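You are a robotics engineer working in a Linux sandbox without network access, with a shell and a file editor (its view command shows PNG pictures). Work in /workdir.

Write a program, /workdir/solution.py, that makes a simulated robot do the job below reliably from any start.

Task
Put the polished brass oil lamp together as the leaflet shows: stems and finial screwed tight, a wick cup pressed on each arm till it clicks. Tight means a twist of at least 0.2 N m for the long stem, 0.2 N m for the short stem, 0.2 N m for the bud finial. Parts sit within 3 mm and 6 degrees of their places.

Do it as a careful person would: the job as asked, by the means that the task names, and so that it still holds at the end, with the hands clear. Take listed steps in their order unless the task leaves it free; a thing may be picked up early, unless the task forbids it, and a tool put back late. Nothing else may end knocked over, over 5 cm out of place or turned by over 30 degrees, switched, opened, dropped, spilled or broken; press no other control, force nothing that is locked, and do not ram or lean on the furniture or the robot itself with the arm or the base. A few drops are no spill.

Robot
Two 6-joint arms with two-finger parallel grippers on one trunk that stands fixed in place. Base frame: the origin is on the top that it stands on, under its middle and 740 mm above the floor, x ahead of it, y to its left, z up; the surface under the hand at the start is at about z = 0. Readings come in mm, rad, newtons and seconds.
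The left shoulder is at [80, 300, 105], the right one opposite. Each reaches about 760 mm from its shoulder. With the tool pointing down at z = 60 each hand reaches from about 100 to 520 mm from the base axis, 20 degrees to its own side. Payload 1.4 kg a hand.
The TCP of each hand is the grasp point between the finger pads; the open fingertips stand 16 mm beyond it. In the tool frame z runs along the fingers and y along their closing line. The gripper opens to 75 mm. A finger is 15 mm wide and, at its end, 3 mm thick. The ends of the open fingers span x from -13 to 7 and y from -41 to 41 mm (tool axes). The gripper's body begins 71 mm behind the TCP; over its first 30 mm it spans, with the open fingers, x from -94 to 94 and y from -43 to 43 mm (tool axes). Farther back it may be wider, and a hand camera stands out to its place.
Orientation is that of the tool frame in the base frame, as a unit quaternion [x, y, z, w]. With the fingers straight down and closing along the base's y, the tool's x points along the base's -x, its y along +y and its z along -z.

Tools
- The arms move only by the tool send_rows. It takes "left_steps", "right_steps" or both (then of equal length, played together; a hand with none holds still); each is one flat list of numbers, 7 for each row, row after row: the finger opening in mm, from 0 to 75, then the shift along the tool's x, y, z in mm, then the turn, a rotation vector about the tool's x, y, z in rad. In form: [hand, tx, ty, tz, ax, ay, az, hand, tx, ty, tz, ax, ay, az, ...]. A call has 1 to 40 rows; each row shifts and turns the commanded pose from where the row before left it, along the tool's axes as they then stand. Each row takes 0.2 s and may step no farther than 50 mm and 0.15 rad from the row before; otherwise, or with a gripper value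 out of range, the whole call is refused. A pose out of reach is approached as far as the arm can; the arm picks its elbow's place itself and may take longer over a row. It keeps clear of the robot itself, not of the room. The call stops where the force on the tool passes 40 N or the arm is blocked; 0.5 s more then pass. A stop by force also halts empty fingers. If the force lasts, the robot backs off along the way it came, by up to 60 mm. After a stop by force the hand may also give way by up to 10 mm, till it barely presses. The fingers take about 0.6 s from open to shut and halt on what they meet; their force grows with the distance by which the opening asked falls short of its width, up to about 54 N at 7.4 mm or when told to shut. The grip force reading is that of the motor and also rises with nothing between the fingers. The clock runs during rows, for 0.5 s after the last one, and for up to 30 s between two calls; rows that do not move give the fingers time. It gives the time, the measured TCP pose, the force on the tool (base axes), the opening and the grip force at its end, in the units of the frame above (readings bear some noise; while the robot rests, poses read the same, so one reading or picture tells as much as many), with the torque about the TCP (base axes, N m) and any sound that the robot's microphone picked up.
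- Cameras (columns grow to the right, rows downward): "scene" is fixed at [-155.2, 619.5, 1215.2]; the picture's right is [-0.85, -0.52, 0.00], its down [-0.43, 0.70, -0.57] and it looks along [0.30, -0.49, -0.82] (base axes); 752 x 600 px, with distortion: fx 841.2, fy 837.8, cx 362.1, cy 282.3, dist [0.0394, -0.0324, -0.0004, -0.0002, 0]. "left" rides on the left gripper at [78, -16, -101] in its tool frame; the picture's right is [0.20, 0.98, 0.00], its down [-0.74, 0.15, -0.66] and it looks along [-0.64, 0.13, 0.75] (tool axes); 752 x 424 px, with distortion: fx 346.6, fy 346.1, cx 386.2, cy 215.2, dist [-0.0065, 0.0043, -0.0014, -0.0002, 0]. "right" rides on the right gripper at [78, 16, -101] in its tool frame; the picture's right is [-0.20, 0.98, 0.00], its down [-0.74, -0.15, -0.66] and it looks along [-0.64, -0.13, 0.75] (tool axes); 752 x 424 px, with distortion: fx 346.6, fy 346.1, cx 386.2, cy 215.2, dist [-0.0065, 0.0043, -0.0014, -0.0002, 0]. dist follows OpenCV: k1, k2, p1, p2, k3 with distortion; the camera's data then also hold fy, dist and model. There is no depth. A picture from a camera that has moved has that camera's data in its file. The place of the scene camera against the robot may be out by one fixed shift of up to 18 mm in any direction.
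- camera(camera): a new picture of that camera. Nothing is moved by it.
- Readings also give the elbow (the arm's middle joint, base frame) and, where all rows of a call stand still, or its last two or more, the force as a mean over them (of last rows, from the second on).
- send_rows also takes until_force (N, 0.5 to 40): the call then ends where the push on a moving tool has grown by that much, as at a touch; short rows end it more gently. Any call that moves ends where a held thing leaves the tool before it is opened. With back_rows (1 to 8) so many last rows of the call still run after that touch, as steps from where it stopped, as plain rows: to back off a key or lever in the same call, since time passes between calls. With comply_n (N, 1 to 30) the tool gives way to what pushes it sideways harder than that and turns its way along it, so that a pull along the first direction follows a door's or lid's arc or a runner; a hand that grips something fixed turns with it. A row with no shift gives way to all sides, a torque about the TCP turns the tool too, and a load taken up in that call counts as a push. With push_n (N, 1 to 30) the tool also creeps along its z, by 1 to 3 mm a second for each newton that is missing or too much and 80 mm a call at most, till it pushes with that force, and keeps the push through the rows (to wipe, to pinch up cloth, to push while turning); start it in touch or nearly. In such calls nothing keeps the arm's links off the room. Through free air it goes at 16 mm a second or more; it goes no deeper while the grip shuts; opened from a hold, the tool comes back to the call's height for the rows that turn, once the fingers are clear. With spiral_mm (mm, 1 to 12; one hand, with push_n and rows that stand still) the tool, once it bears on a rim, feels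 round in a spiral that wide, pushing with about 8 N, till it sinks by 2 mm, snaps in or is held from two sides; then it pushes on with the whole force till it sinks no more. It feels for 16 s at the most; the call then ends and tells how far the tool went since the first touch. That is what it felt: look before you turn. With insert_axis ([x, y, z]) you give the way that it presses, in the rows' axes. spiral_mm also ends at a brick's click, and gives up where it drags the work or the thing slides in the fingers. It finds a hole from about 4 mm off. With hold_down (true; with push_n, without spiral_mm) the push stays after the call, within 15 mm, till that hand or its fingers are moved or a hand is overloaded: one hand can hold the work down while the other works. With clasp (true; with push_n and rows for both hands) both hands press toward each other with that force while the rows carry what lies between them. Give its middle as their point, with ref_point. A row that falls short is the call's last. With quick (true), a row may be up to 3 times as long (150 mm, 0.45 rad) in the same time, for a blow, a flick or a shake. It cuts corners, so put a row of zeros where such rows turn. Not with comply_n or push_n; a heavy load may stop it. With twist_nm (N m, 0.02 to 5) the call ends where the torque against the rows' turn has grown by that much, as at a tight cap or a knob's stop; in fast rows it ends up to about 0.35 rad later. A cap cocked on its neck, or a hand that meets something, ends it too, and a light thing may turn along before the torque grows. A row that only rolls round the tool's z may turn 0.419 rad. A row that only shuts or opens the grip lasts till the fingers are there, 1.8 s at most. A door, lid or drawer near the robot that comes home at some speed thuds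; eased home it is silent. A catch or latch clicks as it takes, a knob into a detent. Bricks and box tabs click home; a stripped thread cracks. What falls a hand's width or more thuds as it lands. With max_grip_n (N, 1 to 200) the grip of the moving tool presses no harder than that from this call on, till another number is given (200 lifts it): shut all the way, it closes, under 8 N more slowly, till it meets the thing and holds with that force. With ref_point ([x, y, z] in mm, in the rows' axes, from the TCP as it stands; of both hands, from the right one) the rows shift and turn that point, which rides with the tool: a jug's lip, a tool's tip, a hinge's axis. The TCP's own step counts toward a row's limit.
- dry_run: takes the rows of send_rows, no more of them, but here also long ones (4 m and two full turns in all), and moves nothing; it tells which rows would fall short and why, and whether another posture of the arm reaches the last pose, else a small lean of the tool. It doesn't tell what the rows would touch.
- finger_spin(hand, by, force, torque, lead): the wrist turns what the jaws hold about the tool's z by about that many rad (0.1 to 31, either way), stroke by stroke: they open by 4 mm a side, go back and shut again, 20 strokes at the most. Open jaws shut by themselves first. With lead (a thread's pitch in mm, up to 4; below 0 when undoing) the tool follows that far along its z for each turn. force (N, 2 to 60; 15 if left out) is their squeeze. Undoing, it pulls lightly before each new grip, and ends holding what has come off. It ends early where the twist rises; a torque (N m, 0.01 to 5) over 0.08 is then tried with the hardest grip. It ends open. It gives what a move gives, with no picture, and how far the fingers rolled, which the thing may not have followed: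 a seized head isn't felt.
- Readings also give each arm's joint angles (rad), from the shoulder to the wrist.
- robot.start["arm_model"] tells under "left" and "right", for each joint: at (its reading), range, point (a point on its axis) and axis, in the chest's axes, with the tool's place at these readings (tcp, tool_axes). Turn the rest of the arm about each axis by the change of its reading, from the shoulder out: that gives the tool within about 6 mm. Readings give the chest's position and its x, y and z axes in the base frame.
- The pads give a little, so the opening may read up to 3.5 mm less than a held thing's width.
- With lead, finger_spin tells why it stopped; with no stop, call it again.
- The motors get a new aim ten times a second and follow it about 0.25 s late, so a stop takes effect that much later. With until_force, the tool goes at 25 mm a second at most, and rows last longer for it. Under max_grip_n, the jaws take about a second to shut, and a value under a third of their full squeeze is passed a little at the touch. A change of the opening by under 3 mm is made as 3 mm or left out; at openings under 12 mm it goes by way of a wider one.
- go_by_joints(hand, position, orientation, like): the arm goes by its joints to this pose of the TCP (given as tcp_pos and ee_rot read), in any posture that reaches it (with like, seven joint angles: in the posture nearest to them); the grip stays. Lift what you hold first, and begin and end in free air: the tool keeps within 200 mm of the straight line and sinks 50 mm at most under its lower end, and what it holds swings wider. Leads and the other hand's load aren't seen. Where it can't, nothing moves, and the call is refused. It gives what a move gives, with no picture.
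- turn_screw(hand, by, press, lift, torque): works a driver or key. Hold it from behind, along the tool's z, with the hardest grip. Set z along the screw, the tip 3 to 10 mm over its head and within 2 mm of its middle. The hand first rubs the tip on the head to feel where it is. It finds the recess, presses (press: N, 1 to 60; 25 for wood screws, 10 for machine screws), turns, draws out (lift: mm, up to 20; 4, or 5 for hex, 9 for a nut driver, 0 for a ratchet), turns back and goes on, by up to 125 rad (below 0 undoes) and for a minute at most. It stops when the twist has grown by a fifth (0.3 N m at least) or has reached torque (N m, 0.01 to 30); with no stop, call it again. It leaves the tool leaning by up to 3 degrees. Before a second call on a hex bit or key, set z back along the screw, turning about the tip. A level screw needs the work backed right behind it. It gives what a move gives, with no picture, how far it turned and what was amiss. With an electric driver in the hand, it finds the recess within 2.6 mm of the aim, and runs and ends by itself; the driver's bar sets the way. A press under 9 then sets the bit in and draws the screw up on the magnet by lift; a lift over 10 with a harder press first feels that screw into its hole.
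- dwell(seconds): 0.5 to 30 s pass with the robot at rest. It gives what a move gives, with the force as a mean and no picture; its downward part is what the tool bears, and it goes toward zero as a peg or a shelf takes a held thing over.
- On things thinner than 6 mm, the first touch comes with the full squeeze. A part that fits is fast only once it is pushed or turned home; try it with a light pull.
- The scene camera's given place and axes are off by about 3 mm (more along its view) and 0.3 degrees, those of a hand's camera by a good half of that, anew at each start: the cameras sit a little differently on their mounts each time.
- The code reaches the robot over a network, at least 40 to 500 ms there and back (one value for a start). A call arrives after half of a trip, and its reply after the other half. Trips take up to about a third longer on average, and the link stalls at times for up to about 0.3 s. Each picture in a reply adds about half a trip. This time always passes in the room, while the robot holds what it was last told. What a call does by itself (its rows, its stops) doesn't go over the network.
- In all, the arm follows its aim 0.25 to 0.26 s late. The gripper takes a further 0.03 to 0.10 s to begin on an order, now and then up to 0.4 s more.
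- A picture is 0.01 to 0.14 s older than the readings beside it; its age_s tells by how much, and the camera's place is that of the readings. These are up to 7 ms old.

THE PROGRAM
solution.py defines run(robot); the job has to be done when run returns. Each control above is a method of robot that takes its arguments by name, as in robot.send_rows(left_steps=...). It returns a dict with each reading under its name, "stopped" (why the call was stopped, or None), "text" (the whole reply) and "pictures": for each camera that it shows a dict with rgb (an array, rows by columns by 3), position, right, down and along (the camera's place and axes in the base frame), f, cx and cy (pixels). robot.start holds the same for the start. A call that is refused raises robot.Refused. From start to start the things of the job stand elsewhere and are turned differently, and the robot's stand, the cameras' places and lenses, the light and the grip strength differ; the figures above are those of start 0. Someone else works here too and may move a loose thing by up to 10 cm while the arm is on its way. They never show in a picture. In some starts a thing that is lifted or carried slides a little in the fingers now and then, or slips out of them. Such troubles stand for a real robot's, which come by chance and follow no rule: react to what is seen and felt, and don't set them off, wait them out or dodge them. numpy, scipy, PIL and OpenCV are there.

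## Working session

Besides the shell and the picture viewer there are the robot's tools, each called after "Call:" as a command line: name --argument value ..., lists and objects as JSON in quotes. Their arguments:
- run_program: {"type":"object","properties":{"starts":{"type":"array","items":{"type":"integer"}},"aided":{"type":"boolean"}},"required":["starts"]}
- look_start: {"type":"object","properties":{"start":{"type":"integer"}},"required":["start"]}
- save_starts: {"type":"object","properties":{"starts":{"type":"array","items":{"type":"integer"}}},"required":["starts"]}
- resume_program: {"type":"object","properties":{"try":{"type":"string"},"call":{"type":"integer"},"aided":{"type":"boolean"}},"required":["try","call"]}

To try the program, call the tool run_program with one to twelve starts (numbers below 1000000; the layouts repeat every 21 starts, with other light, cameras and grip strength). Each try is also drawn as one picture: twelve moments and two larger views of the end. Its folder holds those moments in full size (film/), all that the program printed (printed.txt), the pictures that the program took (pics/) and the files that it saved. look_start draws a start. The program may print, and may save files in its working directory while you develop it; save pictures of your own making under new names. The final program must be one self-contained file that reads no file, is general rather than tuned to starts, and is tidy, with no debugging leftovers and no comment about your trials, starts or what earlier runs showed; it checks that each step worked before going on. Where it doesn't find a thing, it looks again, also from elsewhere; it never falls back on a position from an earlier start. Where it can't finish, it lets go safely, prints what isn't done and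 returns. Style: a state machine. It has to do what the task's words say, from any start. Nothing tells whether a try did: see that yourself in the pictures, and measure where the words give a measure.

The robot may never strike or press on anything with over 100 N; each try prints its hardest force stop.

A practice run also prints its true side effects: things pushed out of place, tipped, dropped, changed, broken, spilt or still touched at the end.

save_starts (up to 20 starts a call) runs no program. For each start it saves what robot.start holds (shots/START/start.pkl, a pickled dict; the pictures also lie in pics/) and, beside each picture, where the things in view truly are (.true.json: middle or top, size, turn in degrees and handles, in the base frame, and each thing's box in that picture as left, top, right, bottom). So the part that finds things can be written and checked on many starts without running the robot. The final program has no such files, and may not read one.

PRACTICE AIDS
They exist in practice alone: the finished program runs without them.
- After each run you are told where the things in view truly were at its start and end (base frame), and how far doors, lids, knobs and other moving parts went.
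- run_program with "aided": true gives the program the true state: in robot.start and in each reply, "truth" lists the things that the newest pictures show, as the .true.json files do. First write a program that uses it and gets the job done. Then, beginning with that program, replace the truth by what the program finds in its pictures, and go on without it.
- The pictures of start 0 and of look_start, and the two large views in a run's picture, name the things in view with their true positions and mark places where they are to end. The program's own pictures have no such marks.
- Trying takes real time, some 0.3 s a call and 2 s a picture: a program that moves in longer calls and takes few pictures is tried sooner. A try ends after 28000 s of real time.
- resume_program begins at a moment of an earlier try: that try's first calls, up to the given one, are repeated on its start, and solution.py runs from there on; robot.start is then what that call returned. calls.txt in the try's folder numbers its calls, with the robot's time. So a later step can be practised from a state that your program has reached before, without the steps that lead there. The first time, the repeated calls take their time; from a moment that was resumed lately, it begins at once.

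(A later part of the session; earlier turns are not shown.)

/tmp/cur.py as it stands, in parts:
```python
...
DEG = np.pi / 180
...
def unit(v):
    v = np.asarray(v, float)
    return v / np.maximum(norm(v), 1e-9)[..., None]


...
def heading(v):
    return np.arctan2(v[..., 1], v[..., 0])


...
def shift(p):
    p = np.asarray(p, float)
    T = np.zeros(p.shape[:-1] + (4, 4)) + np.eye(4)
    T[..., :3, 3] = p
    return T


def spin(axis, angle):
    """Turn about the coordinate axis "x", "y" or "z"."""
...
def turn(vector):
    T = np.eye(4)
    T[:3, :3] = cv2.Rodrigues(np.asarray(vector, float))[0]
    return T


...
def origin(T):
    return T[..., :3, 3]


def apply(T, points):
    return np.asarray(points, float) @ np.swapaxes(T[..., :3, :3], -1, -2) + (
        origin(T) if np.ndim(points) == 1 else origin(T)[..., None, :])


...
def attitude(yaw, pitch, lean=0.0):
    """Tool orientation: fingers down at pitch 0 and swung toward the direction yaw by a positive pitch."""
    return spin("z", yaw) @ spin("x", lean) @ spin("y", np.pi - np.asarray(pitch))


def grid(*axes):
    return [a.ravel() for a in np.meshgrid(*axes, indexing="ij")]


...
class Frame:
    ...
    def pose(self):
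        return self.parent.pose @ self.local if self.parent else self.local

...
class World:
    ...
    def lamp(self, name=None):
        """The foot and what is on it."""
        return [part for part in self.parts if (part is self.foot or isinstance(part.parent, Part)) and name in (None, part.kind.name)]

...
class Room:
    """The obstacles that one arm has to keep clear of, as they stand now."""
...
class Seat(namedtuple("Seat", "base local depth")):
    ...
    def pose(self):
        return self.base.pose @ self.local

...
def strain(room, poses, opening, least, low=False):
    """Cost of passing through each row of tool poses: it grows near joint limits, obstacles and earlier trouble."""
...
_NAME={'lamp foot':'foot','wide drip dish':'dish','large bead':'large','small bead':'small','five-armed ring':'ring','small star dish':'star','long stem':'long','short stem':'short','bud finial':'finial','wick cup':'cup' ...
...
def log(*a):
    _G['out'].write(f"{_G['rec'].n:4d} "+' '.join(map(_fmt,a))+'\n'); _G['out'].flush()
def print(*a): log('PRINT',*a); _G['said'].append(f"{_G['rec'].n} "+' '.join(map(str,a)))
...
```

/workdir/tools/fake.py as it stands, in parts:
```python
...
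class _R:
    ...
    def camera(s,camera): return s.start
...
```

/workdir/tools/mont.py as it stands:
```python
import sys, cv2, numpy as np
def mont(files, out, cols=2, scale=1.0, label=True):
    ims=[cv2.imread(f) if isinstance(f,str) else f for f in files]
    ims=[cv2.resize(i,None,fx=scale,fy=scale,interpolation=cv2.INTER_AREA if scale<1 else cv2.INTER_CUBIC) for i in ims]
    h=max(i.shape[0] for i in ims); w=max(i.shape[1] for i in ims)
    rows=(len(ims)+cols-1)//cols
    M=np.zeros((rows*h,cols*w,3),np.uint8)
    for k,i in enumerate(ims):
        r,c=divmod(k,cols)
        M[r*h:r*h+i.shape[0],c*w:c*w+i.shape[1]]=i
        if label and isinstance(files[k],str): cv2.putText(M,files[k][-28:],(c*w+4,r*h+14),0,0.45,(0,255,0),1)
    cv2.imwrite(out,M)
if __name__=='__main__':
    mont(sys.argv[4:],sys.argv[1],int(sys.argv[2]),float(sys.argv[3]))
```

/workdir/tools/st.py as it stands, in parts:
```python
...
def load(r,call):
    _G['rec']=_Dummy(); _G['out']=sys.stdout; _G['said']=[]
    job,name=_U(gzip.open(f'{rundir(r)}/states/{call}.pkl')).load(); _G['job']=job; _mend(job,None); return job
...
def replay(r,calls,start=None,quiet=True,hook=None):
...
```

```bash
cd /workdir; cat src/g_plan.py; cat tools/wrap.py; cat tools/py
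```

```text
# ---------------------------------------------------------------------------------------------------- planning

# Where a part is gripped when it stands and when it lies (height on its axis), the opening that this reads as,
# the best pitch of the fingers against its axis, and how far out toward the fingertips it is held.
Grip = namedtuple("Grip", "standing lying width pitch reach", defaults=[0])
GRIPS = {
    "foot": Grip(55, 55, 7, 35), "dish": Grip(22, 15, 23.5, 35), "large": Grip(19, 13, 39.5, 35),
    "long": Grip(44, 6, 28.5, 62), "ring": Grip(26, 18, 24.5, 35), "small": Grip(18, 10, 28.5, 35),
    "short": Grip(36, 6, 26.5, 65), "star": Grip(23, 16, 23.5, 42), "finial": Grip(18, 6, 26.5, 68),
    "cup": Grip(21, 17, 35.3, 38, 7),
}
PITCHES = np.r_[np.arange(-175, 180, 10), 49, 52, 128, 131]
STANDOFF = 42.0

Grasp = namedtuple("Grasp", "cost arm pitch hold opening")      # hold: the pose of the part in the tool frame


class Seat(namedtuple("Seat", "base local depth")):
    """A part's pose on another part, and how far above that it comes free of the rod or peg."""

    @property
    def pose(self):
        return self.base.pose @ self.local

    @property
    def standoff(self):
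        """The shift from the seat to where a part is clear of the lamp."""
        return shift((self.depth + 22) * Z + (origin(self.pose) - origin(self.base.pose)) * (0.4, 0.4, 0))


def open_width(kind, on_lamp=False):
    return GRIPS[kind.name].width + (13 if on_lamp else 22)


def strain(room, poses, opening, least, low=False):
    """Cost of passing through each row of tool poses: it grows near joint limits, obstacles and earlier trouble."""
    q = room.arm.solve(poses)
    spare = slack(q).min(1)
    cost, reached = np.full(len(q), np.inf), spare > 0.04
    if reached.any():
        gap = room.clearance(q[reached].reshape(-1, 6), opening, None, low).reshape(-1, q.shape[1]).min(1)
        cost[reached] = np.where(gap > least, 3 * np.exp(-spare[reached] / 0.13) + 5 * np.exp(-gap / 10)
                                 + 0.15 * norm(q[reached, 0, 4:]), np.inf)
    for bad in room.arm.world.bad_poses:
        cost += 2 * np.exp(-norm(norm((poses - bad) / (0.35, 0.35, 0.35, 60)))).max(1)
    return cost


def holds(kind, pitches, rest):
    """Poses of a resting part in the tool frame, for pitches of the fingers against its axis in degrees."""
    grip = GRIPS[kind.name]
    point = grip.standing * Z - grip.reach * X if rest.tilt < 0.1 else grip.lying * Z
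    return inverse(shift(point) @ attitude(0, np.asarray(pitches) * DEG))


def grasp_poses(kind, pose, pitches):
    """Tool poses that grip a resting part with the fingertips clear of the table, their pitches and how awkward
    they are. If no pitches are given, grasps that lean or take another place on the part are among them."""
    grip, rest, plain = GRIPS[kind.name], rest_of(kind, pose), pitches is not None
    if rest.lying:
        spins, leans, aside = [0, np.pi], np.arange(-32, 33, 8) * DEG, kind.screwed * (grip.standing - grip.lying) * Z
    else:
        spins = sum(grid((np.arange(5) + 0.5) * FIFTH, [-0.15, 0, 0.15])) if kind.name == "ring" else np.arange(24) * 15 * DEG
        leans, aside = [0], (grip.reach - 7) * X
    spins, pitches, leans, moved = grid(spins, pitches, [0], [0]) if plain else grid(spins, PITCHES, leans, range(1 + aside.any()))
    poses = laid(pose, rest) @ spin("z", spins + leans) @ shift(moved[:, None] * aside) @ inverse(holds(kind, pitches, rest))
    down = poses[:, 2, 2] < -np.cos(56 * DEG)
    poses, half = poses[down], grip.width / 2 + 5
    lowest = apply(poses, FINGER[:4, [0, 2, 1]] * (1, 0, 1))[..., 2].min(1) - half * np.abs(poses[:, 2, 1])
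    back = np.maximum(0, 1 - lowest) / poses[:, 2, 2]
    return poses @ shift(back[:, None] * Z), pitches[down], (10 * leans ** 2 + moved * (6 if aside[2] else 1))[down]


def backed_off(poses, share=1.0):
    """Tool poses drawn back from a grasp on the table: up and toward the wrist, in the plane of the fingers."""
    way, across = STANDOFF * Z - 20 * poses[..., :3, 2] * (1, 1, 0), poses[..., :3, 1]
    return shift(share * (way - across * (way * across).sum(-1, keepdims=True))) @ poses


def approach(poses, count=4):
    return np.stack([backed_off(poses, share) for share in np.linspace(0, 1, count)], 1)


def squared(hold, kind):
    """A hold as the closing fingers make it: the part's axis in the middle between them."""
    axis = unit(hold[:3, 2] * (1, 0, 1))
    hold = shift(-hold[1, 3] * Y) @ about(origin(hold), turn(np.cross(hold[:3, 2], axis))) @ hold
    return hold @ spin("z", -np.arctan2(hold[1, 0], hold[1, 1])) if kind.round else hold


def grasps(room, kind, pose, pitches=None, least=1.0):
    """The best way for an arm to pick up a resting part, for each pitch that allows it."""
    poses, pitches, awkward = grasp_poses(kind, pose, pitches)
    openings = open_width(kind) - np.array([0, 11])
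    costs = np.array([strain(room, approach(poses), opening, least, low=True) + 2 * i for i, opening in enumerate(openings)])
    cost = costs.min(0) + awkward
    best = [np.argmin(np.where(pitches == pitch, cost, np.inf)) for pitch in np.unique(pitches[np.isfinite(cost)])]
    return [Grasp(cost[i], room.arm, pitches[i], inverse(poses[i]) @ pose, openings[costs[:, i].argmin()]) for i in best]


def fitting_room(arm, kind, without=()):
    return Room(arm, [*without, *arm.world.lamp("ring" if kind.name == "cup" else "")], alone=True)


def best_fitting(room, kind, hold, seat, keyed):
    """The seat turned about its axis as suits the arm best, after the cost of that."""
    spins = np.arange(5) * FIFTH if keyed else np.arange(90) * 4 * DEG
    poses = seat.pose @ spin("z", spins)
    stages = [poses, shift((seat.depth + 15) * Z) @ poses, seat.standoff @ poses] + [poses @ spin("z", -55 * DEG)] * kind.screwed
    tools = np.stack(stages, 1) @ inverse(hold)
    cost = strain(room, tools, open_width(kind, True), -3)
    if kind.name == "cup":
        for i in np.flatnonzero(np.isfinite(cost)):
            q = room.arm.solve(tools[i, 0])
            cost[i] += 20 * max(0, -slack(q + room.arm.give(q, -32 * Z)))
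    return cost.min(), seat._replace(local=seat.local @ spin("z", spins[cost.argmin()]))


def fitting_costs(arms, kind, seats):
    """For each arm and pitch that can bring a part to one of the seats, how hard that is."""
    costs = {}
    for arm in arms:
        room = fitting_room(arm, kind)
        for pitch in PITCHES[(PITCHES > 10) & (PITCHES < (90 if kind.screwed else 55))]:
            cost = min(best_fitting(room, kind, holds(kind, pitch, kind.usual_rest), seat, False)[0] for seat in seats)
            if np.isfinite(cost):
                costs[arm, pitch] = cost + ((pitch - GRIPS[kind.name].pitch) / 15) ** 2
    return costs


def direct_grasps(found, costs):
    """Those grasps after which a part can be fitted without being put down again, the best first."""
    return sorted((grasp._replace(cost=grasp.cost + costs[grasp.arm, grasp.pitch] - min(costs.values()))
                   for grasp in found if (grasp.arm, grasp.pitch) in costs), key=lambda grasp: grasp.cost)


def best_stroke(room, point, opening):
    """First and last direction and the pitch of the fingers for turning something at a point."""
    yaws = heading(point - origin(room.arm.hand.parent.pose)) + np.arange(-60, 61, 5) * DEG
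    best = (0.0, None)
    for pitch in np.array([55, 60, 50, 65, 70]) * DEG:
        free = strain(room, (shift(point) @ attitude(yaws, np.full(len(yaws), pitch)))[:, None], opening, -2) < 9
        for a, b in np.flatnonzero(np.diff(np.r_[0, free, 0])).reshape(-1, 2):
            if yaws[b - 1] - yaws[a] > best[0] + 0.1:
                best = (yaws[b - 1] - yaws[a], (yaws[b - 1], yaws[a], pitch))
    if best[0] < 0.5:
        raise Trouble("there is no room to turn the hand")
    return best[1]


def segment_distance(points, a, b):
    along = np.clip((points - a) @ (b - a) / max((b - a) @ (b - a), 1e-6), 0, 1)
    return norm((points - a - along[..., None] * (b - a))[..., :2])


def free_spots(world, part, lane):
    """Places on the table where a part is out of the way of the others and of the lane that the lamp needs."""
    spots = np.stack(grid(np.arange(140, 540, 25), np.arange(-550, 551, 25), [0]), -1).astype(float)
    gap = np.min([segment_distance(spots, *lane) - 95, norm(spots - lane[1]) - 125]
                 + [norm((spots - other.centre)[:, :2]) - other.kind.size / 2 for other in world.loose() if other is not part]
                 + [norm((spots - lead)[:, :2]) - 40 for lead in world.leads]
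                 + [norm(spots[:, :2] - post[:2]) - 130 for post in STAND]
                 + [-apply(inverse(world.leaflet_pose()), spots)[:, 0]], 0) - part.kind.size / 2
    good = (gap > 25) & (world.from_edge(spots) > part.kind.size / 2 + 40)
    return spots[good], gap[good]


def resting_poses(kind, spots, rest):
    """A part resting at each spot, turned in every direction: one row of poses for a spot."""
    yaws, signs = grid(np.arange(16) * np.pi / 8, [1, -1] if rest.lying else [1])
    poses = spin("z", yaws) @ spin("y", signs * rest.tilt)
    return shift(spots[:, None] + rest.height * Z - poses[:, :3, 2] * (1, 1, 0) * kind.height / 2) @ poses


def best_put_down(world, arm, part, hold, lane, costs):
    """Cost and pose for putting a held part down: near by and ready for a direct grasp."""
    kind = part.kind
    rooms = [Room(each, [part], alone=True) for each in (arm, arm.other)]
    spots, gaps = free_spots(world, part, lane)
    poses, rough = [], []
    for rest in kind.rests:
        rows = resting_poses(kind, spots, rest)
        poses.append(rows.reshape(-1, 4, 4))
        spare = np.max([slack(each.solve(approach(poses[-1] @ flip @ inverse(holds(kind, pitch, rest)), 2))).min(1)
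                        - 0.1 * (extra - min(costs.values())) for (each, pitch), extra in costs.items()
                        for flip in spin("z", np.array([0, np.pi]))], 0).reshape(rows.shape[:2])
        if not rest.lying:
            spare[:] = spare.max(1, keepdims=True)
        cost = norm(spots - part.centre) / 300 + 3 * np.exp(-gaps / 30) + (rest.tilt - kind.usual_rest.tilt) ** 2
        rough.append((cost[:, None] + 3 * np.exp(-np.maximum(spare, -0.1) / 0.13)).ravel())
    poses, rough = np.concatenate(poses), np.concatenate(rough)
    tools = approach(poses @ inverse(squared(hold, kind)), 3)
    spare = slack(arm.solve(tools)).min(1)
    usable = np.flatnonzero((spare > 0.06) & (tools[:, 0, 2, 2] < -np.cos(57 * DEG)))
    order = usable[np.argsort((rough + 3 * np.exp(-np.maximum(spare, 0) / 0.13))[usable])][:600]
    cost = rough[order] + strain(rooms[0], tools[order], open_width(kind), 4, low=True)
    best, tried = (np.inf, None), []
    for i in np.argsort(cost):
        pose = poses[order[i]]
        if cost[i] + 0.5 >= best[0] or len(tried) == 40:
            break
        if not any(np.allclose(pose[:, 2:], other[:, 2:], atol=0.01) for other in tried):
            tried.append(pose)
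            found = [grasp for room in rooms for grasp in grasps(room, kind, pose, [pitch for each, pitch in costs if each is room.arm])]
            total = cost[i] + min([grasp.cost for grasp in direct_grasps(found, costs)] + [10])
            best = (total, pose) if total < best[0] else best
    return best


def view_poses(room, point, distance, elevation, beyond):
    """Costs and tool poses from which the hand's camera sees a point, that many rad beyond the fingertips."""
    arm = room.arm
    bearing = heading(point - origin(arm.hand.parent.pose))
    yaw, down, far = grid(np.arange(-75, 76, 25) * DEG, elevation + np.arange(-24, 25, 8) * DEG,
                          distance * np.array([0.85, 1, 1.2, 1.5, 1.9]))
    tools = attitude(bearing + yaw, 52 * DEG - beyond - down)
    sight = tools[:, :3, :3] @ apply(spin("y", beyond), unit(-origin(arm.hand.camera.local)))
    tools = shift(point - sight * far[:, None] - apply(tools, origin(arm.hand.camera.local))) @ tools
    cost = strain(room, tools[:, None], arm.opening, 18)
    behind_post = [segment_distance(0 * Z, point * (1, 1, 0), eye * (1, 1, 0)) < 60 for eye in point - sight * far[:, None]]
    return cost + 4 * np.abs(np.log(far / distance)) + 3 * np.abs(down - elevation) + 5 * np.array(behind_post), tools


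# ---- dev wrapper: OPTS resume=RUN:CALL (state pickle), stop=N (stop when len(todo)<=N), fails=N, calls=N
import pickle as _pk, time as _tm, gzip as _gz, io as _io, os as _os, traceback as _tb, builtins as _bi
cv2.setNumThreads(1)
np.set_printoptions(precision=1,suppress=True,linewidth=200)
_NAME={'lamp foot':'foot','wide drip dish':'dish','large bead':'large','small bead':'small','five-armed ring':'ring','small star dish':'star','long stem':'long','short stem':'short','bud finial':'finial','wick cup':'cup'}
_G={}
def _fmt(a): return f'{a:.2f}' if isinstance(a,(float,np.floating)) else str(a)
def log(*a):
    _G['out'].write(f"{_G['rec'].n:4d} "+' '.join(map(_fmt,a))+'\n'); _G['out'].flush()
def print(*a): log('PRINT',*a); _G['said'].append(f"{_G['rec'].n} "+' '.join(map(str,a)))
class _Stop(BaseException): pass
class _Rec:
    def __init__(s,robot,n=0): s.r=robot; s.n=n; s.start=s.last=robot.start; s.Refused=robot.Refused; s.log=[('start',{},s.strip(robot.start))]
    def strip(s,d):
        d=dict(d); d['pictures']={c:{k:v for k,v in p.items() if k!='rgb'} for c,p in (d.get('pictures') or {}).items()}; d['n']=s.n; return d
    def __getattr__(s,n):
        f=getattr(s.r,n)
        def g(**kw):
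            if len(s.log)>int(OPTS.get('calls',4000)): raise _Stop
            t=_tm.time()
            try: d=f(**kw)
            except s.Refused as e:
                s.log.append(('refused',kw,{'text':str(e),'n':s.n})); raise
            s.n+=1; e=s.strip(d); e['wall']=_tm.time()-t; s.log.append((n,kw,e)); s.last=d
            if d.get('stopped') or d.get('heard'): log('   REPLY',d.get('stopped'),d.get('heard'))
            return d
        return g
class _P(_pk.Pickler):
    def persistent_id(s,o):
        if isinstance(o,type) and globals().get(o.__name__) is o and o.__module__==Job.__module__: return ('c',o.__name__)
        if isinstance(o,Kind): return ('k',o.name)
        if isinstance(o,_Rec): return ('r',)
        if isinstance(o,np.ndarray) and o.size>200000 and o.dtype!=bool: return ('n',)
class _U(_pk.Unpickler):
    def persistent_load(s,p): return globals()[p[1]] if p[0]=='c' else KINDS[p[1]] if p[0]=='k' else _G['rec'] if p[0]=='r' else None
def _truth(part,T):
    c=[t for t in T or [] if _NAME.get(t['name'])==part.kind.name]
    return min(c,key=lambda t:norm(part.centre-t['centre'])) if c else None
def _yaws(): return ' '.join(f"{_NAME[t['name']]}:{t['yaw']:.0f}" for t in _G['rec'].last.get('truth') or [] if t['name']!='leaflet' and t['centre'][2]>40 and _NAME[t['name']] not in('dish','large','small','cup'))
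_look,_step,_meas=World.look,Job.step,World._measure
def _meas2(self,picture,part,**k):
    f=_meas(self,picture,part,**k); _G['fits'][part]=f; _G['pic']=picture; return f
def _look2(self,name):
    _G['fits']={}; before=list(self.parts); t=_tm.process_time(); seen=_look(self,name); job=_G['job']; T=_G['rec'].last.get('truth'); s=''
    for p in (job.part,self.foot):
        if p in self.parts:
            f=_G['fits'].get(p); u=_truth(p,T)
            s+=f' | {p.kind.name} '+(f'{f.score:.2f}/{f.shown:.1f}' if f else '-')+(f" err {p.centre-u['centre']} tilt {tilt_of(p.pose)/DEG:.0f}/{u['tilt']}" if u else '')
    new=[f"{p.kind.name}{'' if p.sure else '?'}" for p in self.parts if p not in before]; old=[f"{p.kind.name}{'' if p.sure else '?'}" for p in before if p not in self.parts]
    log(f'   look {name[0]} n={len(seen)}'+(f" +{','.join(new)}" if new else '')+(f" -{','.join(old)}" if old else '')+(f' leads={len(self.leads)}' if self.leads else '')+s)
    if 'onlook' in _G: _G['onlook'](self,name)
    return seen
def _step2(self,state):
    if 'replay' not in _G:
        with _gz.open(f"states/{_G['rec'].n}.pkl",'wb',1) as f: _P(f).dump((self,state.__name__))
    log('STATE',state.__name__,self.part.kind.name if self.part else '',f"t={_G['rec'].last.get('t','')} cpu={_tm.process_time()-_G['cpu']:.0f}")
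    if len(self.todo)<=int(OPTS.get('stop',-1)) or sum(self.failures.values())-_G['f0']>int(OPTS.get('fails',99)) or self.steps[self.stage]>int(OPTS.get('steps',45)): raise _Stop
    return _step(self,state)
World.look,Job.step,World._measure=_look2,_step2,_meas2
def _mend(job,rec):
    class R: start=job.arm.reply
    new=Job(R); old=not hasattr(job.world,'table_corners')
    for a,b in [(job,new),(job.world,new.world),*zip(job.arms,new.arms)]+[(p,Part(new.world.belief,p.kind,p.local,[1]*6)) for p in job.world.parts]:
        for k,v in vars(b).items(): vars(a).setdefault(k,v)
    if old: job.world.scene_table=False; job.world.table_corners=np.array([(-80,-450),(-80,450),(800,450),(800,-450.)])
def run(robot):
    res=OPTS.get('resume'); _os.makedirs('states',exist_ok=True)
    rec=_G['rec']=_Rec(robot,int(res.split(':')[1]) if res else 0); _G.setdefault('out',open('trace.txt','w')); _G['said']=[]; _G['cpu']=_tm.process_time(); w=_tm.time(); job=None
    try:
        if res: job,name=_U(_gz.open('/workdir/runs/%s/states/%s.pkl'%tuple(res.split(':')))).load()
        else: job,name=Job(rec),'survey'
        if res: _mend(job,rec)
        _G['job']=job; _G['f0']=sum(job.failures.values()); state=getattr(job,name)
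        if 'exp' in OPTS: exec(open(f"/workdir/exp/{OPTS['exp']}.py").read(),globals()); state=experiment(job,rec)
        while state: state=job.step(state)
    except _Stop: log('STOPPED')
    except Exception: print(_tb.format_exc()[-900:])
    finally:
        if 'replay' not in _G: _pk.dump(rec.log,open('log.pkl','wb'))
    log('END',[(t['name'],t['centre'],t['yaw'],t['tilt']) for t in rec.last.get('truth') or []])
    _bi.print('\n'.join(_G['said'])[-1200:]); _bi.print(f"left {len(job.todo)} calls {rec.n} cpu {_tm.process_time()-_G['cpu']:.0f} wall {_tm.time()-w:.0f}")
#!/bin/bash
# runs stdin with everything of st.py in scope
(echo "exec(open('/workdir/tools/st.py').read().split('if __name__')[0])"; cat) > /tmp/snip_$$.py; python /tmp/snip_$$.py "$@"; rm /tmp/snip_$$.py
```

```bash
cd /workdir; cat tools/st.py; grep -n "STATE\|check star\| over " runs/032_start15/trace.txt | grep -n -A6 -B3 "star" | cut -c1-200 | head -40; tail -14 runs/032_start19/trace.txt | cut -c1-220
```

```text
"load(run,call) -> job from a state pickle, with the current src; replay(run,from,to,hook) with that run's own code"
import os; os.environ['OMP_NUM_THREADS']=os.environ['OPENBLAS_NUM_THREADS']='1'
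import sys,glob,gzip,pickle,time,io; sys.path[:0]=['/workdir','/workdir/tools']
from mont import mont
_code=''.join(open(f).read().rstrip()+'\n\n\n' for f in sorted(glob.glob('/workdir/src/*.py')))+'OPTS={}\n'+open('/workdir/tools/wrap.py').read()
open('/tmp/cur.py','w').write(_code); exec(compile(_code,'/tmp/cur.py','exec'))
print=_bi.print
def rundir(r):
    r=str(r); return r if r.startswith('/') else '/workdir/runs/'+r if '_' in r else sorted(glob.glob('/workdir/runs/%03d_start%s'%(int(r.split('.')[0]),r.split('.')[1] if '.' in r else '*')))[0]
class _Dummy:
    n=0; last={}
    class Refused(Exception): pass
def states(r): return sorted(int(f.split('/')[-1][:-4]) for f in glob.glob(rundir(r)+'/states/*.pkl'))
def load(r,call):
    _G['rec']=_Dummy(); _G['out']=sys.stdout; _G['said']=[]
    job,name=_U(gzip.open(f'{rundir(r)}/states/{call}.pkl')).load(); _G['job']=job; _mend(job,None); return job
def draw(pic,parts,notes={}):
    im=pic.rgb[:,:,::-1].astype(np.uint8).copy()
    for b in parts:
        P,n=pic.outline(b.kind,b.pose)
        if not len(P): continue
        h=pic.hidden(P); U=pic.pixels(P); ins=pic.inside(U,0)
        for u,hh in zip(U[ins],h[ins]): im[int(round(u[1])),int(round(u[0]))]=(255,0,0) if hh else (255,255,0)
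        if b in notes and ins.any(): cv2.putText(im,notes[b],tuple(int(v) for v in U[ins].max(0)),0,.4,(0,255,0))
    return im
class Player:
    "answers with the logged replies"
    class Refused(Exception): pass
    def __init__(s,r,n,end):
        s.dir=rundir(r); L=pickle.load(open(s.dir+'/log.pkl','rb')); s.n=n; s.end=end; s.first=L[0][2]['n']; s.start=s.last=[e for e in L if e[2]['n']==n and e[0]!='refused'][0][2]
        s.L=[e for e in L[1:] if e[2]['n']>n or e[0]=='refused' and e[2]['n']>=n]
        fs=sorted((f for f in glob.glob(s.dir+'/pics/*.png') if '/000_' not in f),key=lambda f:int(f.split('/')[-1].split('_')[0])); ns=[e[2]['n'] for e in L if e[0]=='camera']
        s.files=dict(zip(ns,fs[len(fs)-len(ns):]))
    def __getattr__(s,name):
        def g(**kw):
            if not s.L or s.n>=s.end: raise _Stop
            n,k,d=s.L.pop(0)
            if n=='refused': raise s.Refused(d['text'])
            while name=='camera' and n!='camera':
                if 'left_tcp_pos' in d:
                    for a in _G['job'].arms: a.read(d)
                n,k,d=s.L.pop(0)
            if n=='camera' and name!='camera': s.L.insert(0,(n,k,d)); return s.moved
            s.n=d['n']; s.last=d
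            if n=='camera':
                c=k['camera']; assert c==kw['camera'],(s.n,c); d=dict(d,pictures={c:dict(d['pictures'][c],rgb=cv2.imread(s.files[s.n])[:,:,::-1].copy())})
            else: s.moved=d
            return d
        return g
def replay(r,calls,start=None,quiet=True,hook=None):
    start=max(n for n in states(r) if n<min(calls)) if start is None else start
    _G.update(rec=Player(r,start,max(calls)),out=io.StringIO() if quiet else sys.stdout,said=[],replay=1,cpu=0,f0=0); ims=[]
    def onlook(W,name):
        if _G['rec'].n in calls:
            ims.append(draw(_G['pic'],W.parts,{p:f'{f.score:.2f}/{f.shown:.1f}' for p,f in _G['fits'].items() if f.score})); cv2.putText(ims[-1],f"{_G['rec'].n} {name}",(5,15),0,.5,(255,255,255))
            if hook: hook(W,_G['pic'])
    _G['onlook']=onlook
    job,name=_U(gzip.open(f'{rundir(r)}/states/{start}.pkl')).load(); _G['job']=job; state=getattr(job,name); _G['rec'].moved=job.arm.reply
    try:
        while state: state=job.step(state)
    except _Stop: pass
    return job,ims
def calls(r,a,b,*names):
    "raw readings and truth of a range of calls"
    for n,k,d in pickle.load(open(rundir(r)+'/log.pkl','rb')):
        if a<=d['n']<=b and n=='send_rows':
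            s='left' if 'left_steps' in k else 'right'; q=np.array(d[s+'_joint angles'])[[0,1,3,4,5,6]]-(0,0,0,0,np.pi/2,0); q[[0,4,5]]*=-SIDES[s]
            T=[t for t in d.get('truth',[]) if _NAME.get(t['name']) in names and (t['name']!='wick cup' or norm(np.array(t['centre'])-d[s+'_tcp_pos'])<70)]
            print(d['n'],s[0],len(k[s+'_steps'])//7,' '.join(f'{v:.2f}' for v in q),'F',*[round(v) for v in d[s+'_contact_force']],'w',d[s+'_gripper_width'],*[f"{_NAME[t['name']]} {t['centre'][0]:.0f},{t['centre'][1]:.0f},{t['foot_top_z'][0]:.0f} y{t['yaw']:.0f} t{t['tilt']}" for t in T])
if __name__=='__main__':
    job,ims=replay(sys.argv[1],[int(a) for a in sys.argv[2:] if a.isdigit()],quiet='v' not in sys.argv); mont(ims,'/workdir/my/m1.png',min(2,len(ims)))
41-224: 405 STATE screw short t=620.0 cpu=63
42-259: 495 STATE check short t= cpu=68
43-263: 497 STATE choose  t= cpu=68
44:264: 497 STATE pick star t= cpu=68
45:270: 510 STATE fit star t= cpu=69
46:280: 523 STATE lower star t=814.6 cpu=71
47:284: 529 STATE step_back star t=819.7 cpu=71
48:285: 530 STATE check star t=821.1 cpu=71
49:288: 532 check star [-0.3  0.2 -0.7] 1.29 False ring:-27 star:-17 long:120 short:112
50-289: 532 STATE choose  t= cpu=72
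51-290: 532 STATE pick finial t= cpu=72
52-296: 547 STATE fit finial t= cpu=74
53-309: 568 STATE screw finial t=878.4 cpu=75
54-371: 733 STATE check finial t= cpu=85
55-375: 735 STATE choose  t= cpu=86
--
87-549: 989 STATE check cup t=1460.5 cpu=119
88-553: 991 STATE choose  t= cpu=120
89-554: 991 STATE look_over  t= cpu=120
90:557: 999 over ['large'] 5.64 foot:79 ring:-28 star:-27 long:120 short:103 finial:123
91-558: 999 STATE finish  t= cpu=121
1057 press 12 [-0.6 -0.1  7.5] [-0.5  2.4 -1.8] snap
1058 press 0 [2.7 0.9 1.1] [0.1 1.4 0.4] snap
1060 STATE step_back cup t=1747.0 cpu=129
1061 STATE check cup t=1748.1 cpu=129
1062    look r n=12 | cup 0.88/0.5 err [-0.5 -2.2  0.2] tilt 0/0 | foot 0.81/0.1 err [ 0.5 -1.8 -0.5] tilt 0/0
1063    look l n=7 | cup 0.94/0.6 err [-0.5 -2.2 -0.1] tilt 0/0 | foot 0.00/0.0 err [ 0.5 -2.  -0.5] tilt 0/0
1063 check cup [0.  0.1 0.8] 0.00 True foot:-33 ring:126 star:119 long:131 short:152 finial:-140
1063 STATE choose  t= cpu=129
1063 STATE look_over  t= cpu=129
1068    look l n=13 | foot 1.00/0.1 err [-0.5 -2.1 -0.5] tilt 0/0
1072    look r n=13 | foot 1.00/0.1 err [-0.1 -2.  -0.5] tilt 0/0
1072 over ['large'] 0.78 foot:-33 ring:126 star:119 long:131 short:152 finial:-140
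1072 STATE finish  t= cpu=130
1073 END [('lamp foot', [278.0, 43.0, 46.0], -33.0, 0), ('wide drip dish', [278.0, 43.0, 44.0], 169.0, 0), ('large bead', [278.0, 44.0, 68.0], -102.0, 0), ('five-armed ring', [284.0, 47.0, 144.0], 126.0, 0), ('small bead
```

```bash
cd /workdir; sed -n 264,290p runs/032_start15/trace.txt | cut -c1-200; tools/py <<'E'
job,a=replay('32.15',[531,532]); job,b=replay('32.19',[1068,1072])
mont(a+b,'/workdir/my/m1.png',2)
E
```

```text
 497 STATE pick star t= cpu=68
 497 grasp star [507.6 482.5  10.4] left 45 0.81 True lean 0.00
 501    look l n=1 | star 0.83/1.0 err [-4.5 -4.5 -0.5] tilt 0/0 | foot 0.00/0.0
 503    look l n=1 | star 0.70/1.0 err [-4.5 -4.6 -0.5] tilt 0/0 | foot 0.00/0.0
 506    look l n=1 | star 0.81/0.9 err [-4.3 -4.5 -0.6] tilt 0/0 | foot 0.00/0.0
 510    look l n=1 | star 0.82/0.8 err [-4.8 -4.1 -0.4] tilt 1/0 | foot 0.00/0.0
 510 STATE fit star t= cpu=69
 510 fit cost 1.97
 514    look r n=5 | star 0.83/0.9 err [-4.6 -2.3  0.9] tilt 1/0 | foot 0.00/0.0
 515    look r n=5 | star 0.85/0.9 err [-3.8 -3.3  1. ] tilt 1/0 | foot 0.00/0.0
 516    look l n=3 | star 0.84/0.8 err [-4.5 -2.8  0.4] tilt 1/0 | foot 0.00/0.0
 516 align True [ 1.8 -2.2 15.9] 0.93
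 521    look r n=4 | star 0.86/0.9 err [-3.6 -3.  -0.6] tilt 0/0 | foot 0.00/0.0
 522    look l n=3 | star 0.82/0.8 err [-4.2 -3.1 -0.7] tilt 0/0 | foot 0.00/0.0
 522 align True [-0.  -0.6  0.8] 0.20
 523 enter [ 0.   0.4 -7.4]
 523 STATE lower star t=814.6 cpu=71
 525    look r n=5 | star 0.66/0.7 err [-3.6 -1.7  0.2] tilt 1/0 | foot 0.00/0.0
 526    look l n=5 | star 0.83/0.7 err [-4.3 -2.1  0.2] tilt 1/0 | foot 0.00/0.0
 527 lowered [-0.6  0.1  0.3]
 529 STATE step_back star t=819.7 cpu=71
 530 STATE check star t=821.1 cpu=71
 531    look r n=5 | star 0.58/0.8 err [-3.7 -3.1 -0.2] tilt 0/0 | foot 0.00/0.0
 532    look l n=1 | star 0.82/0.5 err [-3.9 -3.1 -0.2] tilt 0/0 | foot 0.00/0.0
 532 check star [-0.3  0.2 -0.7] 1.29 False ring:-27 star:-17 long:120 short:112
 532 STATE choose  t= cpu=72
 532 STATE pick finial t= cpu=72
```

View /workdir/my/m1.png

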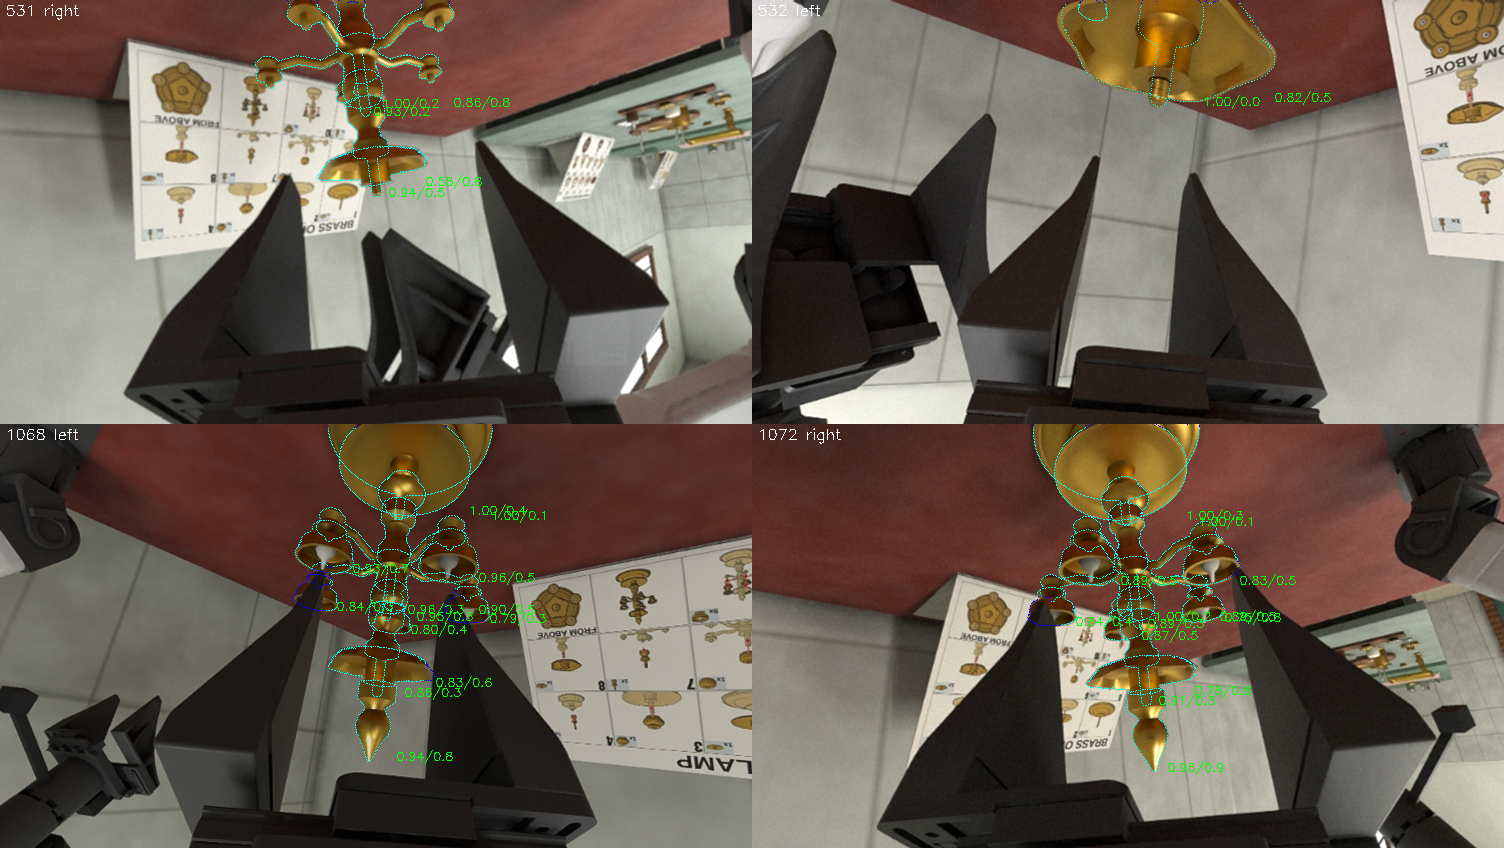

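```bash
cd /workdir; tools/py <<'E'
import re
w=lambda a:(a+36)%72-36
for d in sorted(glob.glob('/workdir/runs/032_*')):
    L=pickle.load(open(d+'/log.pkl','rb')); T={e[2]['n']:e[2].get('truth') for e in L}
    S=[(int(l.split()[0]),l.split()[2]) for l in open(d+'/trace.txt') if 'STATE' in l]
    k=[i for i,l in enumerate([l for l in open(d+'/trace.txt') if 'STATE' in l]) if ' star ' in l]
    out=[]
    for i in range(max(k[0],k[-1]-8),k[-1]+2):
        n,name=S[i]
        if name in('step_back',): continue
        job=load(d,n); W=job.world
        r=''
        for nm in ('star','ring'):
            p=[p for p in W.parts if p.kind.name==nm]; t=[t for t in T[n] or [] if _NAME.get(t['name'])==nm]
            r+=' %+.0f'%w(heading(p[0].pose[:3,0])/DEG-t[0]['yaw']-18) if p and t else ' ?'
            if nm=='star' and p and t and name=='lower': r+='(hand %.0f)'%((t[0]['yaw']-heading(job.arm.hand.pose[:3,1])/DEG)%360)
        out.append(name[:5]+r)
    print(d[-7:],' | '.join(out))
E
```

```text
start14 pick -36 -36 | fit +36 -36 | lower -35(hand 302) -36 | check -35 -36 | choos +36 -36
start15 pick +36 +36 | fit +35 +36 | lower +29(hand 325) -36 | check +29 -36 | choos +30 -36
start16 pick -36 -36 | fit -36 -36 | lower +36(hand 292) -36 | check +36 -36 | choos +35 -36
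start17 pick -35 -36 | fit -34 -36 | lower -34(hand 114) -36 | check -35 -36 | grip_ +35 -36 | lower +36(hand 90) -36 | check +36 -36 | choos -36 -36
start18 pick +35 -36 | fit +36 -36 | lower -35(hand 273) -36 | check -35 -36 | choos -35 -36
start19 pick +36 +36 | fit -35 +36 | lower -33(hand 69) +36 | check -34 +36 | choos -35 +36
start21 pick -36 -36 | fit -35 +36 | lower -35(hand 330) +36 | check -35 +36 | choos -35 +36
start22 pick +36 +36 | fit -36 +36 | lower +36(hand 144) +36 | check +36 +36 | choos -36 +36
start30 pick +36 -35 | fit +36 -35 | lower +36(hand 87) -35 | check -36 -35 | choos -36 -35
_start5 pick -36 -36 | fit -30 -36 | lower -30(hand 22) -36 | check -30 -36 | grip_ -34 +36 | lower -35(hand 266) -36 | check -34 -36 | choos -34 -36
_start7 pick -36 +36 | fit +36 +36 | lower +36(hand 230) +36 | check +35 +36 | choos +36 +36
_start8 pick -36 -36 | fit +35 -36 | lower +35(hand 144) -36 | check +36 -36 | choos -35 -36
```

```bash
cd /workdir; sed -n 1,104p src/a_base.py | grep -v '^$' | head -90; sed -n 1,94p src/c_robot.py | grep -v '^$'
```

```text
"""Assembles the brass oil lamp.
Outlines of the parts are fitted to the pictures. One Kalman filter holds the poses of the parts together with
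the errors of the arms and the cameras, so every picture also calibrates the arm that took it. A state machine
fetches the parts in the leaflet's order, fits each one and checks it before it goes on.
Lengths are in mm, angles in rad, poses are 4 x 4 matrices, and the table top is the plane z = 0.
"""
import itertools
from collections import Counter, namedtuple
from functools import lru_cache
import cv2
import numpy as np
from scipy.sparse.csgraph import dijkstra
from scipy.spatial import ConvexHull
from scipy.spatial.transform import Rotation
# ---------------------------------------------------------------------------------------------------- geometry
X, Y, Z = np.eye(3)
DEG = np.pi / 180
FIFTH = 2 * np.pi / 5
def norm(v):
    return np.linalg.norm(v, axis=-1)
def unit(v):
    v = np.asarray(v, float)
    return v / np.maximum(norm(v), 1e-9)[..., None]
def wrap(angle, period=2 * np.pi):
    return (angle + period / 2) % period - period / 2
def heading(v):
    return np.arctan2(v[..., 1], v[..., 0])
def towards(angle):
    return np.stack([np.cos(angle), np.sin(angle), np.zeros_like(angle)], -1)
def shift(p):
    p = np.asarray(p, float)
    T = np.zeros(p.shape[:-1] + (4, 4)) + np.eye(4)
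    T[..., :3, 3] = p
    return T
def spin(axis, angle):
    """Turn about the coordinate axis "x", "y" or "z"."""
    i, j = {"x": (1, 2), "y": (2, 0), "z": (0, 1)}[axis]
    T = np.zeros(np.shape(angle) + (4, 4)) + np.eye(4)
    T[..., i, i] = T[..., j, j] = np.cos(angle)
    T[..., j, i] = np.sin(angle)
    T[..., i, j] = -np.sin(angle)
    return T
def turn(vector):
    T = np.eye(4)
    T[:3, :3] = cv2.Rodrigues(np.asarray(vector, float))[0]
    return T
def turn_vector(T):
    return Rotation.from_matrix(T[..., :3, :3]).as_rotvec()
def inverse(T):
    return np.linalg.inv(T)
def origin(T):
    return T[..., :3, 3]
def apply(T, points):
    return np.asarray(points, float) @ np.swapaxes(T[..., :3, :3], -1, -2) + (
        origin(T) if np.ndim(points) == 1 else origin(T)[..., None, :])
def about(point, T):
    """The motion T, carried out about a point instead of the origin."""
    return shift(point) @ T @ shift(-np.asarray(point))
def tilt_of(T):
    return np.arccos(np.clip(T[..., 2, 2], -1, 1))
def attitude(yaw, pitch, lean=0.0):
    """Tool orientation: fingers down at pitch 0 and swung toward the direction yaw by a positive pitch."""
    return spin("z", yaw) @ spin("x", lean) @ spin("y", np.pi - np.asarray(pitch))
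def grid(*axes):
    return [a.ravel() for a in np.meshgrid(*axes, indexing="ij")]
# ------------------------------------------------------------------------------------------- the robot's build
SIDES = {"left": 1, "right": -1}
SHOULDER = np.array([20.0, 105.0])                      # out from and up along the first joint's axis
UPPER_ARM, FOREARM, FOREARM_KINK, WRIST = 264.0, np.hypot(60, 245), np.arctan2(60, 245), 74.0
WRIST_TO_TCP = np.array([44.0, 0.0, 166.35])
JOINT_MIN = np.array([-2.0, -1.536, 0.45, -1.536, -1.45, -2.059])
JOINT_MAX = np.array([2.0, 2.059, 3.0, 1.536, 1.45, 2.059])
JOINT_REACH = np.array([420.0, 420, 320, 220, 170, 100])  # about how far the hand goes for a rad of each joint
STIFFNESS = np.array([80.0, 80, 80, 9.5, 10, 10])       # N m per rad
CAMERA_MOUNTS = {"left": shift([77.8, -16.3, -99.8]) @ turn([-0.5996, -0.4879, 1.3038]),
                 "right": shift([77.35, 16.3, -101.3]) @ turn([-0.5149, -0.6324, 1.6899])}
# Upright cylinders (x, y, radius, bottom, top): the post in the middle and the two pedestals.
STAND = np.array([(0, 0, 50, 0, 50), (0, 0, 44, 50, 110), (0, 0, 28, 110, 1000),
                  (60, 300, 58, 0, 150), (60, -300, 58, 0, 150)], float)
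# Corners of a finger in the tool frame: x, z and the thickness there.
FINGER = np.array([(6, 16, 3), (-8, 16, 3), (7, -5, 11), (-20, -5, 8), (8, -47, 28), (-41, -35, 12),
                   (8, -71, 28), (-92, -71, 12)], float)
def forward(q):
    """Tool poses in the frame of the arm's base, and the places of shoulder, elbow, fourth joint and wrist."""
    q = np.asarray(q, float)
    slopes = np.cumsum(q[..., 1:4], -1) - (0, FOREARM_KINK, 0)
    links = np.stack([np.sin(slopes), np.cos(slopes)], -1) * np.array([UPPER_ARM, FOREARM, WRIST])[:, None]
    flat = SHOULDER + np.cumsum(np.concatenate([0 * links[..., :1, :], links], -2), -2)
    joints = flat[..., :1] * towards(q[..., :1]) + flat[..., 1:] * Z
    T = spin("z", q[..., 0]) @ spin("y", slopes[..., 2]) @ spin("x", q[..., 4]) @ spin("z", q[..., 5])
    return shift(joints[..., 3, :]) @ T @ shift(WRIST_TO_TCP), joints
def backward(T):
    """Joint angles for tool poses in the frame of the arm's base; beyond its reach the elbow is stretched."""
    wrist = apply(T, -WRIST_TO_TCP)
    swing = heading(wrist)
    M = spin("z", -swing) @ T
    slope = np.arctan2(M[..., 0, 2], M[..., 2, 2]) % (2 * np.pi)
    out = norm(wrist[..., :2]) - SHOULDER[0] - WRIST * np.sin(slope)
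    up = wrist[..., 2] - SHOULDER[1] - WRIST * np.cos(slope)
    bend = np.arccos(np.clip((out ** 2 + up ** 2 - UPPER_ARM ** 2 - FOREARM ** 2) / (2 * UPPER_ARM * FOREARM), -1, 1))
    shoulder = np.arctan2(out, up) - np.arctan2(FOREARM * np.sin(bend), UPPER_ARM + FOREARM * np.cos(bend))
    elbow = bend + FOREARM_KINK
    return np.stack([swing, shoulder, elbow, slope - shoulder - elbow, -np.arcsin(np.clip(M[..., 1, 2], -1, 1)),
                     np.arctan2(M[..., 1, 0], M[..., 1, 1])], -1)
def joint_axes(q):
    """A point on each joint's axis and its direction."""
    T, joints = forward(q)
    across, fifth = towards(q[0] + np.pi / 2), (T @ spin("z", -q[5]))[:3, 0]
    return np.vstack([0 * Z, joints, joints[3]]), np.array([Z, across, across, across, fifth, T[:3, 2]])
def joint_torques(q, point, force):
    """Torques in N m that a force at a point of the hand puts on the joints."""
    pivots, axes = joint_axes(q)
    return np.cross(axes, point - pivots) @ force / 1000
def own_weight(q):
    """Rough torques of the arm's own weight."""
    T, joints = forward(q)
    masses = [(2, 1.2, joints[:2].mean(0)), (3, 1.0, joints[1:3].mean(0)), (4, 0.85, joints[2:].mean(0)),
              (6, 0.8, apply(T, [-35, 0, -95]))]
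    return sum(joint_torques(q, point, -9.81 * mass * Z) * (np.arange(6) < count) for count, mass, point in masses)
@lru_cache(8)
def hand_solids(opening):
    """Fingers and palm as convex bodies, each given by its planes in the tool frame."""
    x, z, thick = FINGER.T
    finger = np.vstack([np.c_[x, 0 * x, z], np.c_[x, thick, z]]) + opening / 2 * Y
    palm = np.array(list(itertools.product((-94, 7), (-62, 62), (-160, -67))), float)
    return [ConvexHull(points).equations for points in (finger, finger * (1, -1, 1), palm)]
@lru_cache(16)
def hand_balls(side, opening):
    """Balls (x, y, z, radius) that fill the hand, in the tool frame."""
    finger = np.array([(3, 2, 13, 3), (-5, 2, 13, 3), (2, 3.5, 4, 5), (-9, 3, 4, 5), (0, 6, -7, 7), (-18, 4, -8, 7),
                       (-2, 9, -21, 10), (-29, 5, -22, 9), (-5, 13, -38, 14), (-43, 7, -39, 11), (-6, 14, -58, 16),
                       (-32, 12, -58, 15), (-58, 8, -55, 11), (-82, 7, -66, 13)], float) + (0, opening / 2, 0, 0)
    palm = [(x, y, -86, 21) for x in (-6, -44, -80) for y in (-42, -14, 14, 42)]
    motors = [(-44, 0, z, 36) for z in (-110, -140, -170)]
    y = -16 * SIDES[side]
    camera = [(85, y, -110, 22), (55, 0.7 * y, -116, 13), (30, 0.5 * y, -116, 13), (5, 0.3 * y, -116, 14)]
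    return np.vstack([np.c_[finger, finger * (1, -1, 1, 1)].reshape(-1, 4), palm, motors, camera])
LINK_BALLS, UPPER_ARM_BALLS, FINGERTIP_BALLS = 15, 5, 12
def link_balls(joints):
    """Centres and radii of balls along the upper arm, the forearm, the wrist and the motor that stands out from it."""
```

```bash
cd /workdir; tools/py <<'E'
job=load('32.19',1063); W=job.world; star=W.lamp('star')[0]; point=star.centre; print(point)
for arm in job.arms:
  room=Room(arm,alone=True); bearing=heading(point-origin(arm.hand.parent.pose))
  for beyond in (-12,-6):
    for far in (150,180,210):
      s=''
      for down in (40,50,60,70,80,90):
        yaw,roll=grid(np.arange(-180,180,15)*DEG,np.arange(-180,180,15)*DEG)
        b=beyond*DEG; d=down*DEG
        ray=apply(spin('y',b),unit(-origin(arm.hand.camera.local)))
        tools=attitude(bearing+yaw,np.full(len(yaw),52*DEG-b-d))@np.array([turn(ray*r) for r in roll])
        sight=tools[:,:3,:3]@ray
        tools=shift(point-sight*far-apply(tools,origin(arm.hand.camera.local)))@tools
        c=strain(room,tools[:,None],75,18); i=c.argmin()
        s+=f' | {down}: {np.isfinite(c).sum()} {c[i]:.1f} y{yaw[i]/DEG:.0f} r{roll[i]/DEG:.0f}'
      print(arm.side,beyond,far,s)
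E
```

```text
[278.9  41.1 224.1]
left -12 150  | 40: 0 inf y-180 r-180 | 50: 0 inf y-180 r-180 | 60: 0 inf y-180 r-180 | 70: 0 inf y-180 r-180 | 80: 0 inf y-180 r-180 | 90: 0 inf y-180 r-180
left -12 180  | 40: 0 inf y-180 r-180 | 50: 0 inf y-180 r-180 | 60: 0 inf y-180 r-180 | 70: 0 inf y-180 r-180 | 80: 0 inf y-180 r-180 | 90: 1 1.8 y-75 r165
left -12 210  | 40: 61 0.4 y15 r-30 | 50: 45 0.4 y15 r-60 | 60: 34 0.5 y15 r-75 | 70: 20 0.9 y30 r-60 | 80: 17 1.1 y45 r-60 | 90: 18 1.3 y15 r-90
left -6 150  | 40: 0 inf y-180 r-180 | 50: 0 inf y-180 r-180 | 60: 0 inf y-180 r-180 | 70: 0 inf y-180 r-180 | 80: 0 inf y-180 r-180 | 90: 0 inf y-180 r-180
left -6 180  | 40: 0 inf y-180 r-180 | 50: 0 inf y-180 r-180 | 60: 0 inf y-180 r-180 | 70: 2 2.1 y-60 r-180 | 80: 2 1.2 y-75 r165 | 90: 6 1.4 y-75 r165
left -6 210  | 40: 46 0.4 y15 r-60 | 50: 37 0.5 y15 r-75 | 60: 20 0.9 y30 r-75 | 70: 21 1.1 y15 r-90 | 80: 17 0.9 y-60 r-180 | 90: 15 1.1 y-60 r-180
right -12 150  | 40: 0 inf y-180 r-180 | 50: 0 inf y-180 r-180 | 60: 0 inf y-180 r-180 | 70: 0 inf y-180 r-180 | 80: 0 inf y-180 r-180 | 90: 0 inf y-180 r-180
right -12 180  | 40: 0 inf y-180 r-180 | 50: 0 inf y-180 r-180 | 60: 0 inf y-180 r-180 | 70: 0 inf y-180 r-180 | 80: 0 inf y-180 r-180 | 90: 0 inf y-180 r-180
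right -12 210  | 40: 60 0.3 y-15 r45 | 50: 49 0.4 y-15 r60 | 60: 33 0.5 y-15 r75 | 70: 19 0.9 y-30 r60 | 80: 15 1.1 y-45 r60 | 90: 16 1.2 y15 r120
right -6 150  | 40: 0 inf y-180 r-180 | 50: 0 inf y-180 r-180 | 60: 0 inf y-180 r-180 | 70: 0 inf y-180 r-180 | 80: 0 inf y-180 r-180 | 90: 0 inf y-180 r-180
right -6 180  | 40: 0 inf y-180 r-180 | 50: 0 inf y-180 r-180 | 60: 0 inf y-180 r-180 | 70: 0 inf y-180 r-180 | 80: 3 2.1 y75 r-165 | 90: 3 1.7 y90 r-150
right -6 210  | 40: 49 0.4 y-15 r60 | 50: 31 0.5 y-15 r75 | 60: 23 0.9 y-45 r60 | 70: 22 1.1 y-15 r90 | 80: 19 1.3 y0 r105 | 90: 14 1.2 y75 r-165
```

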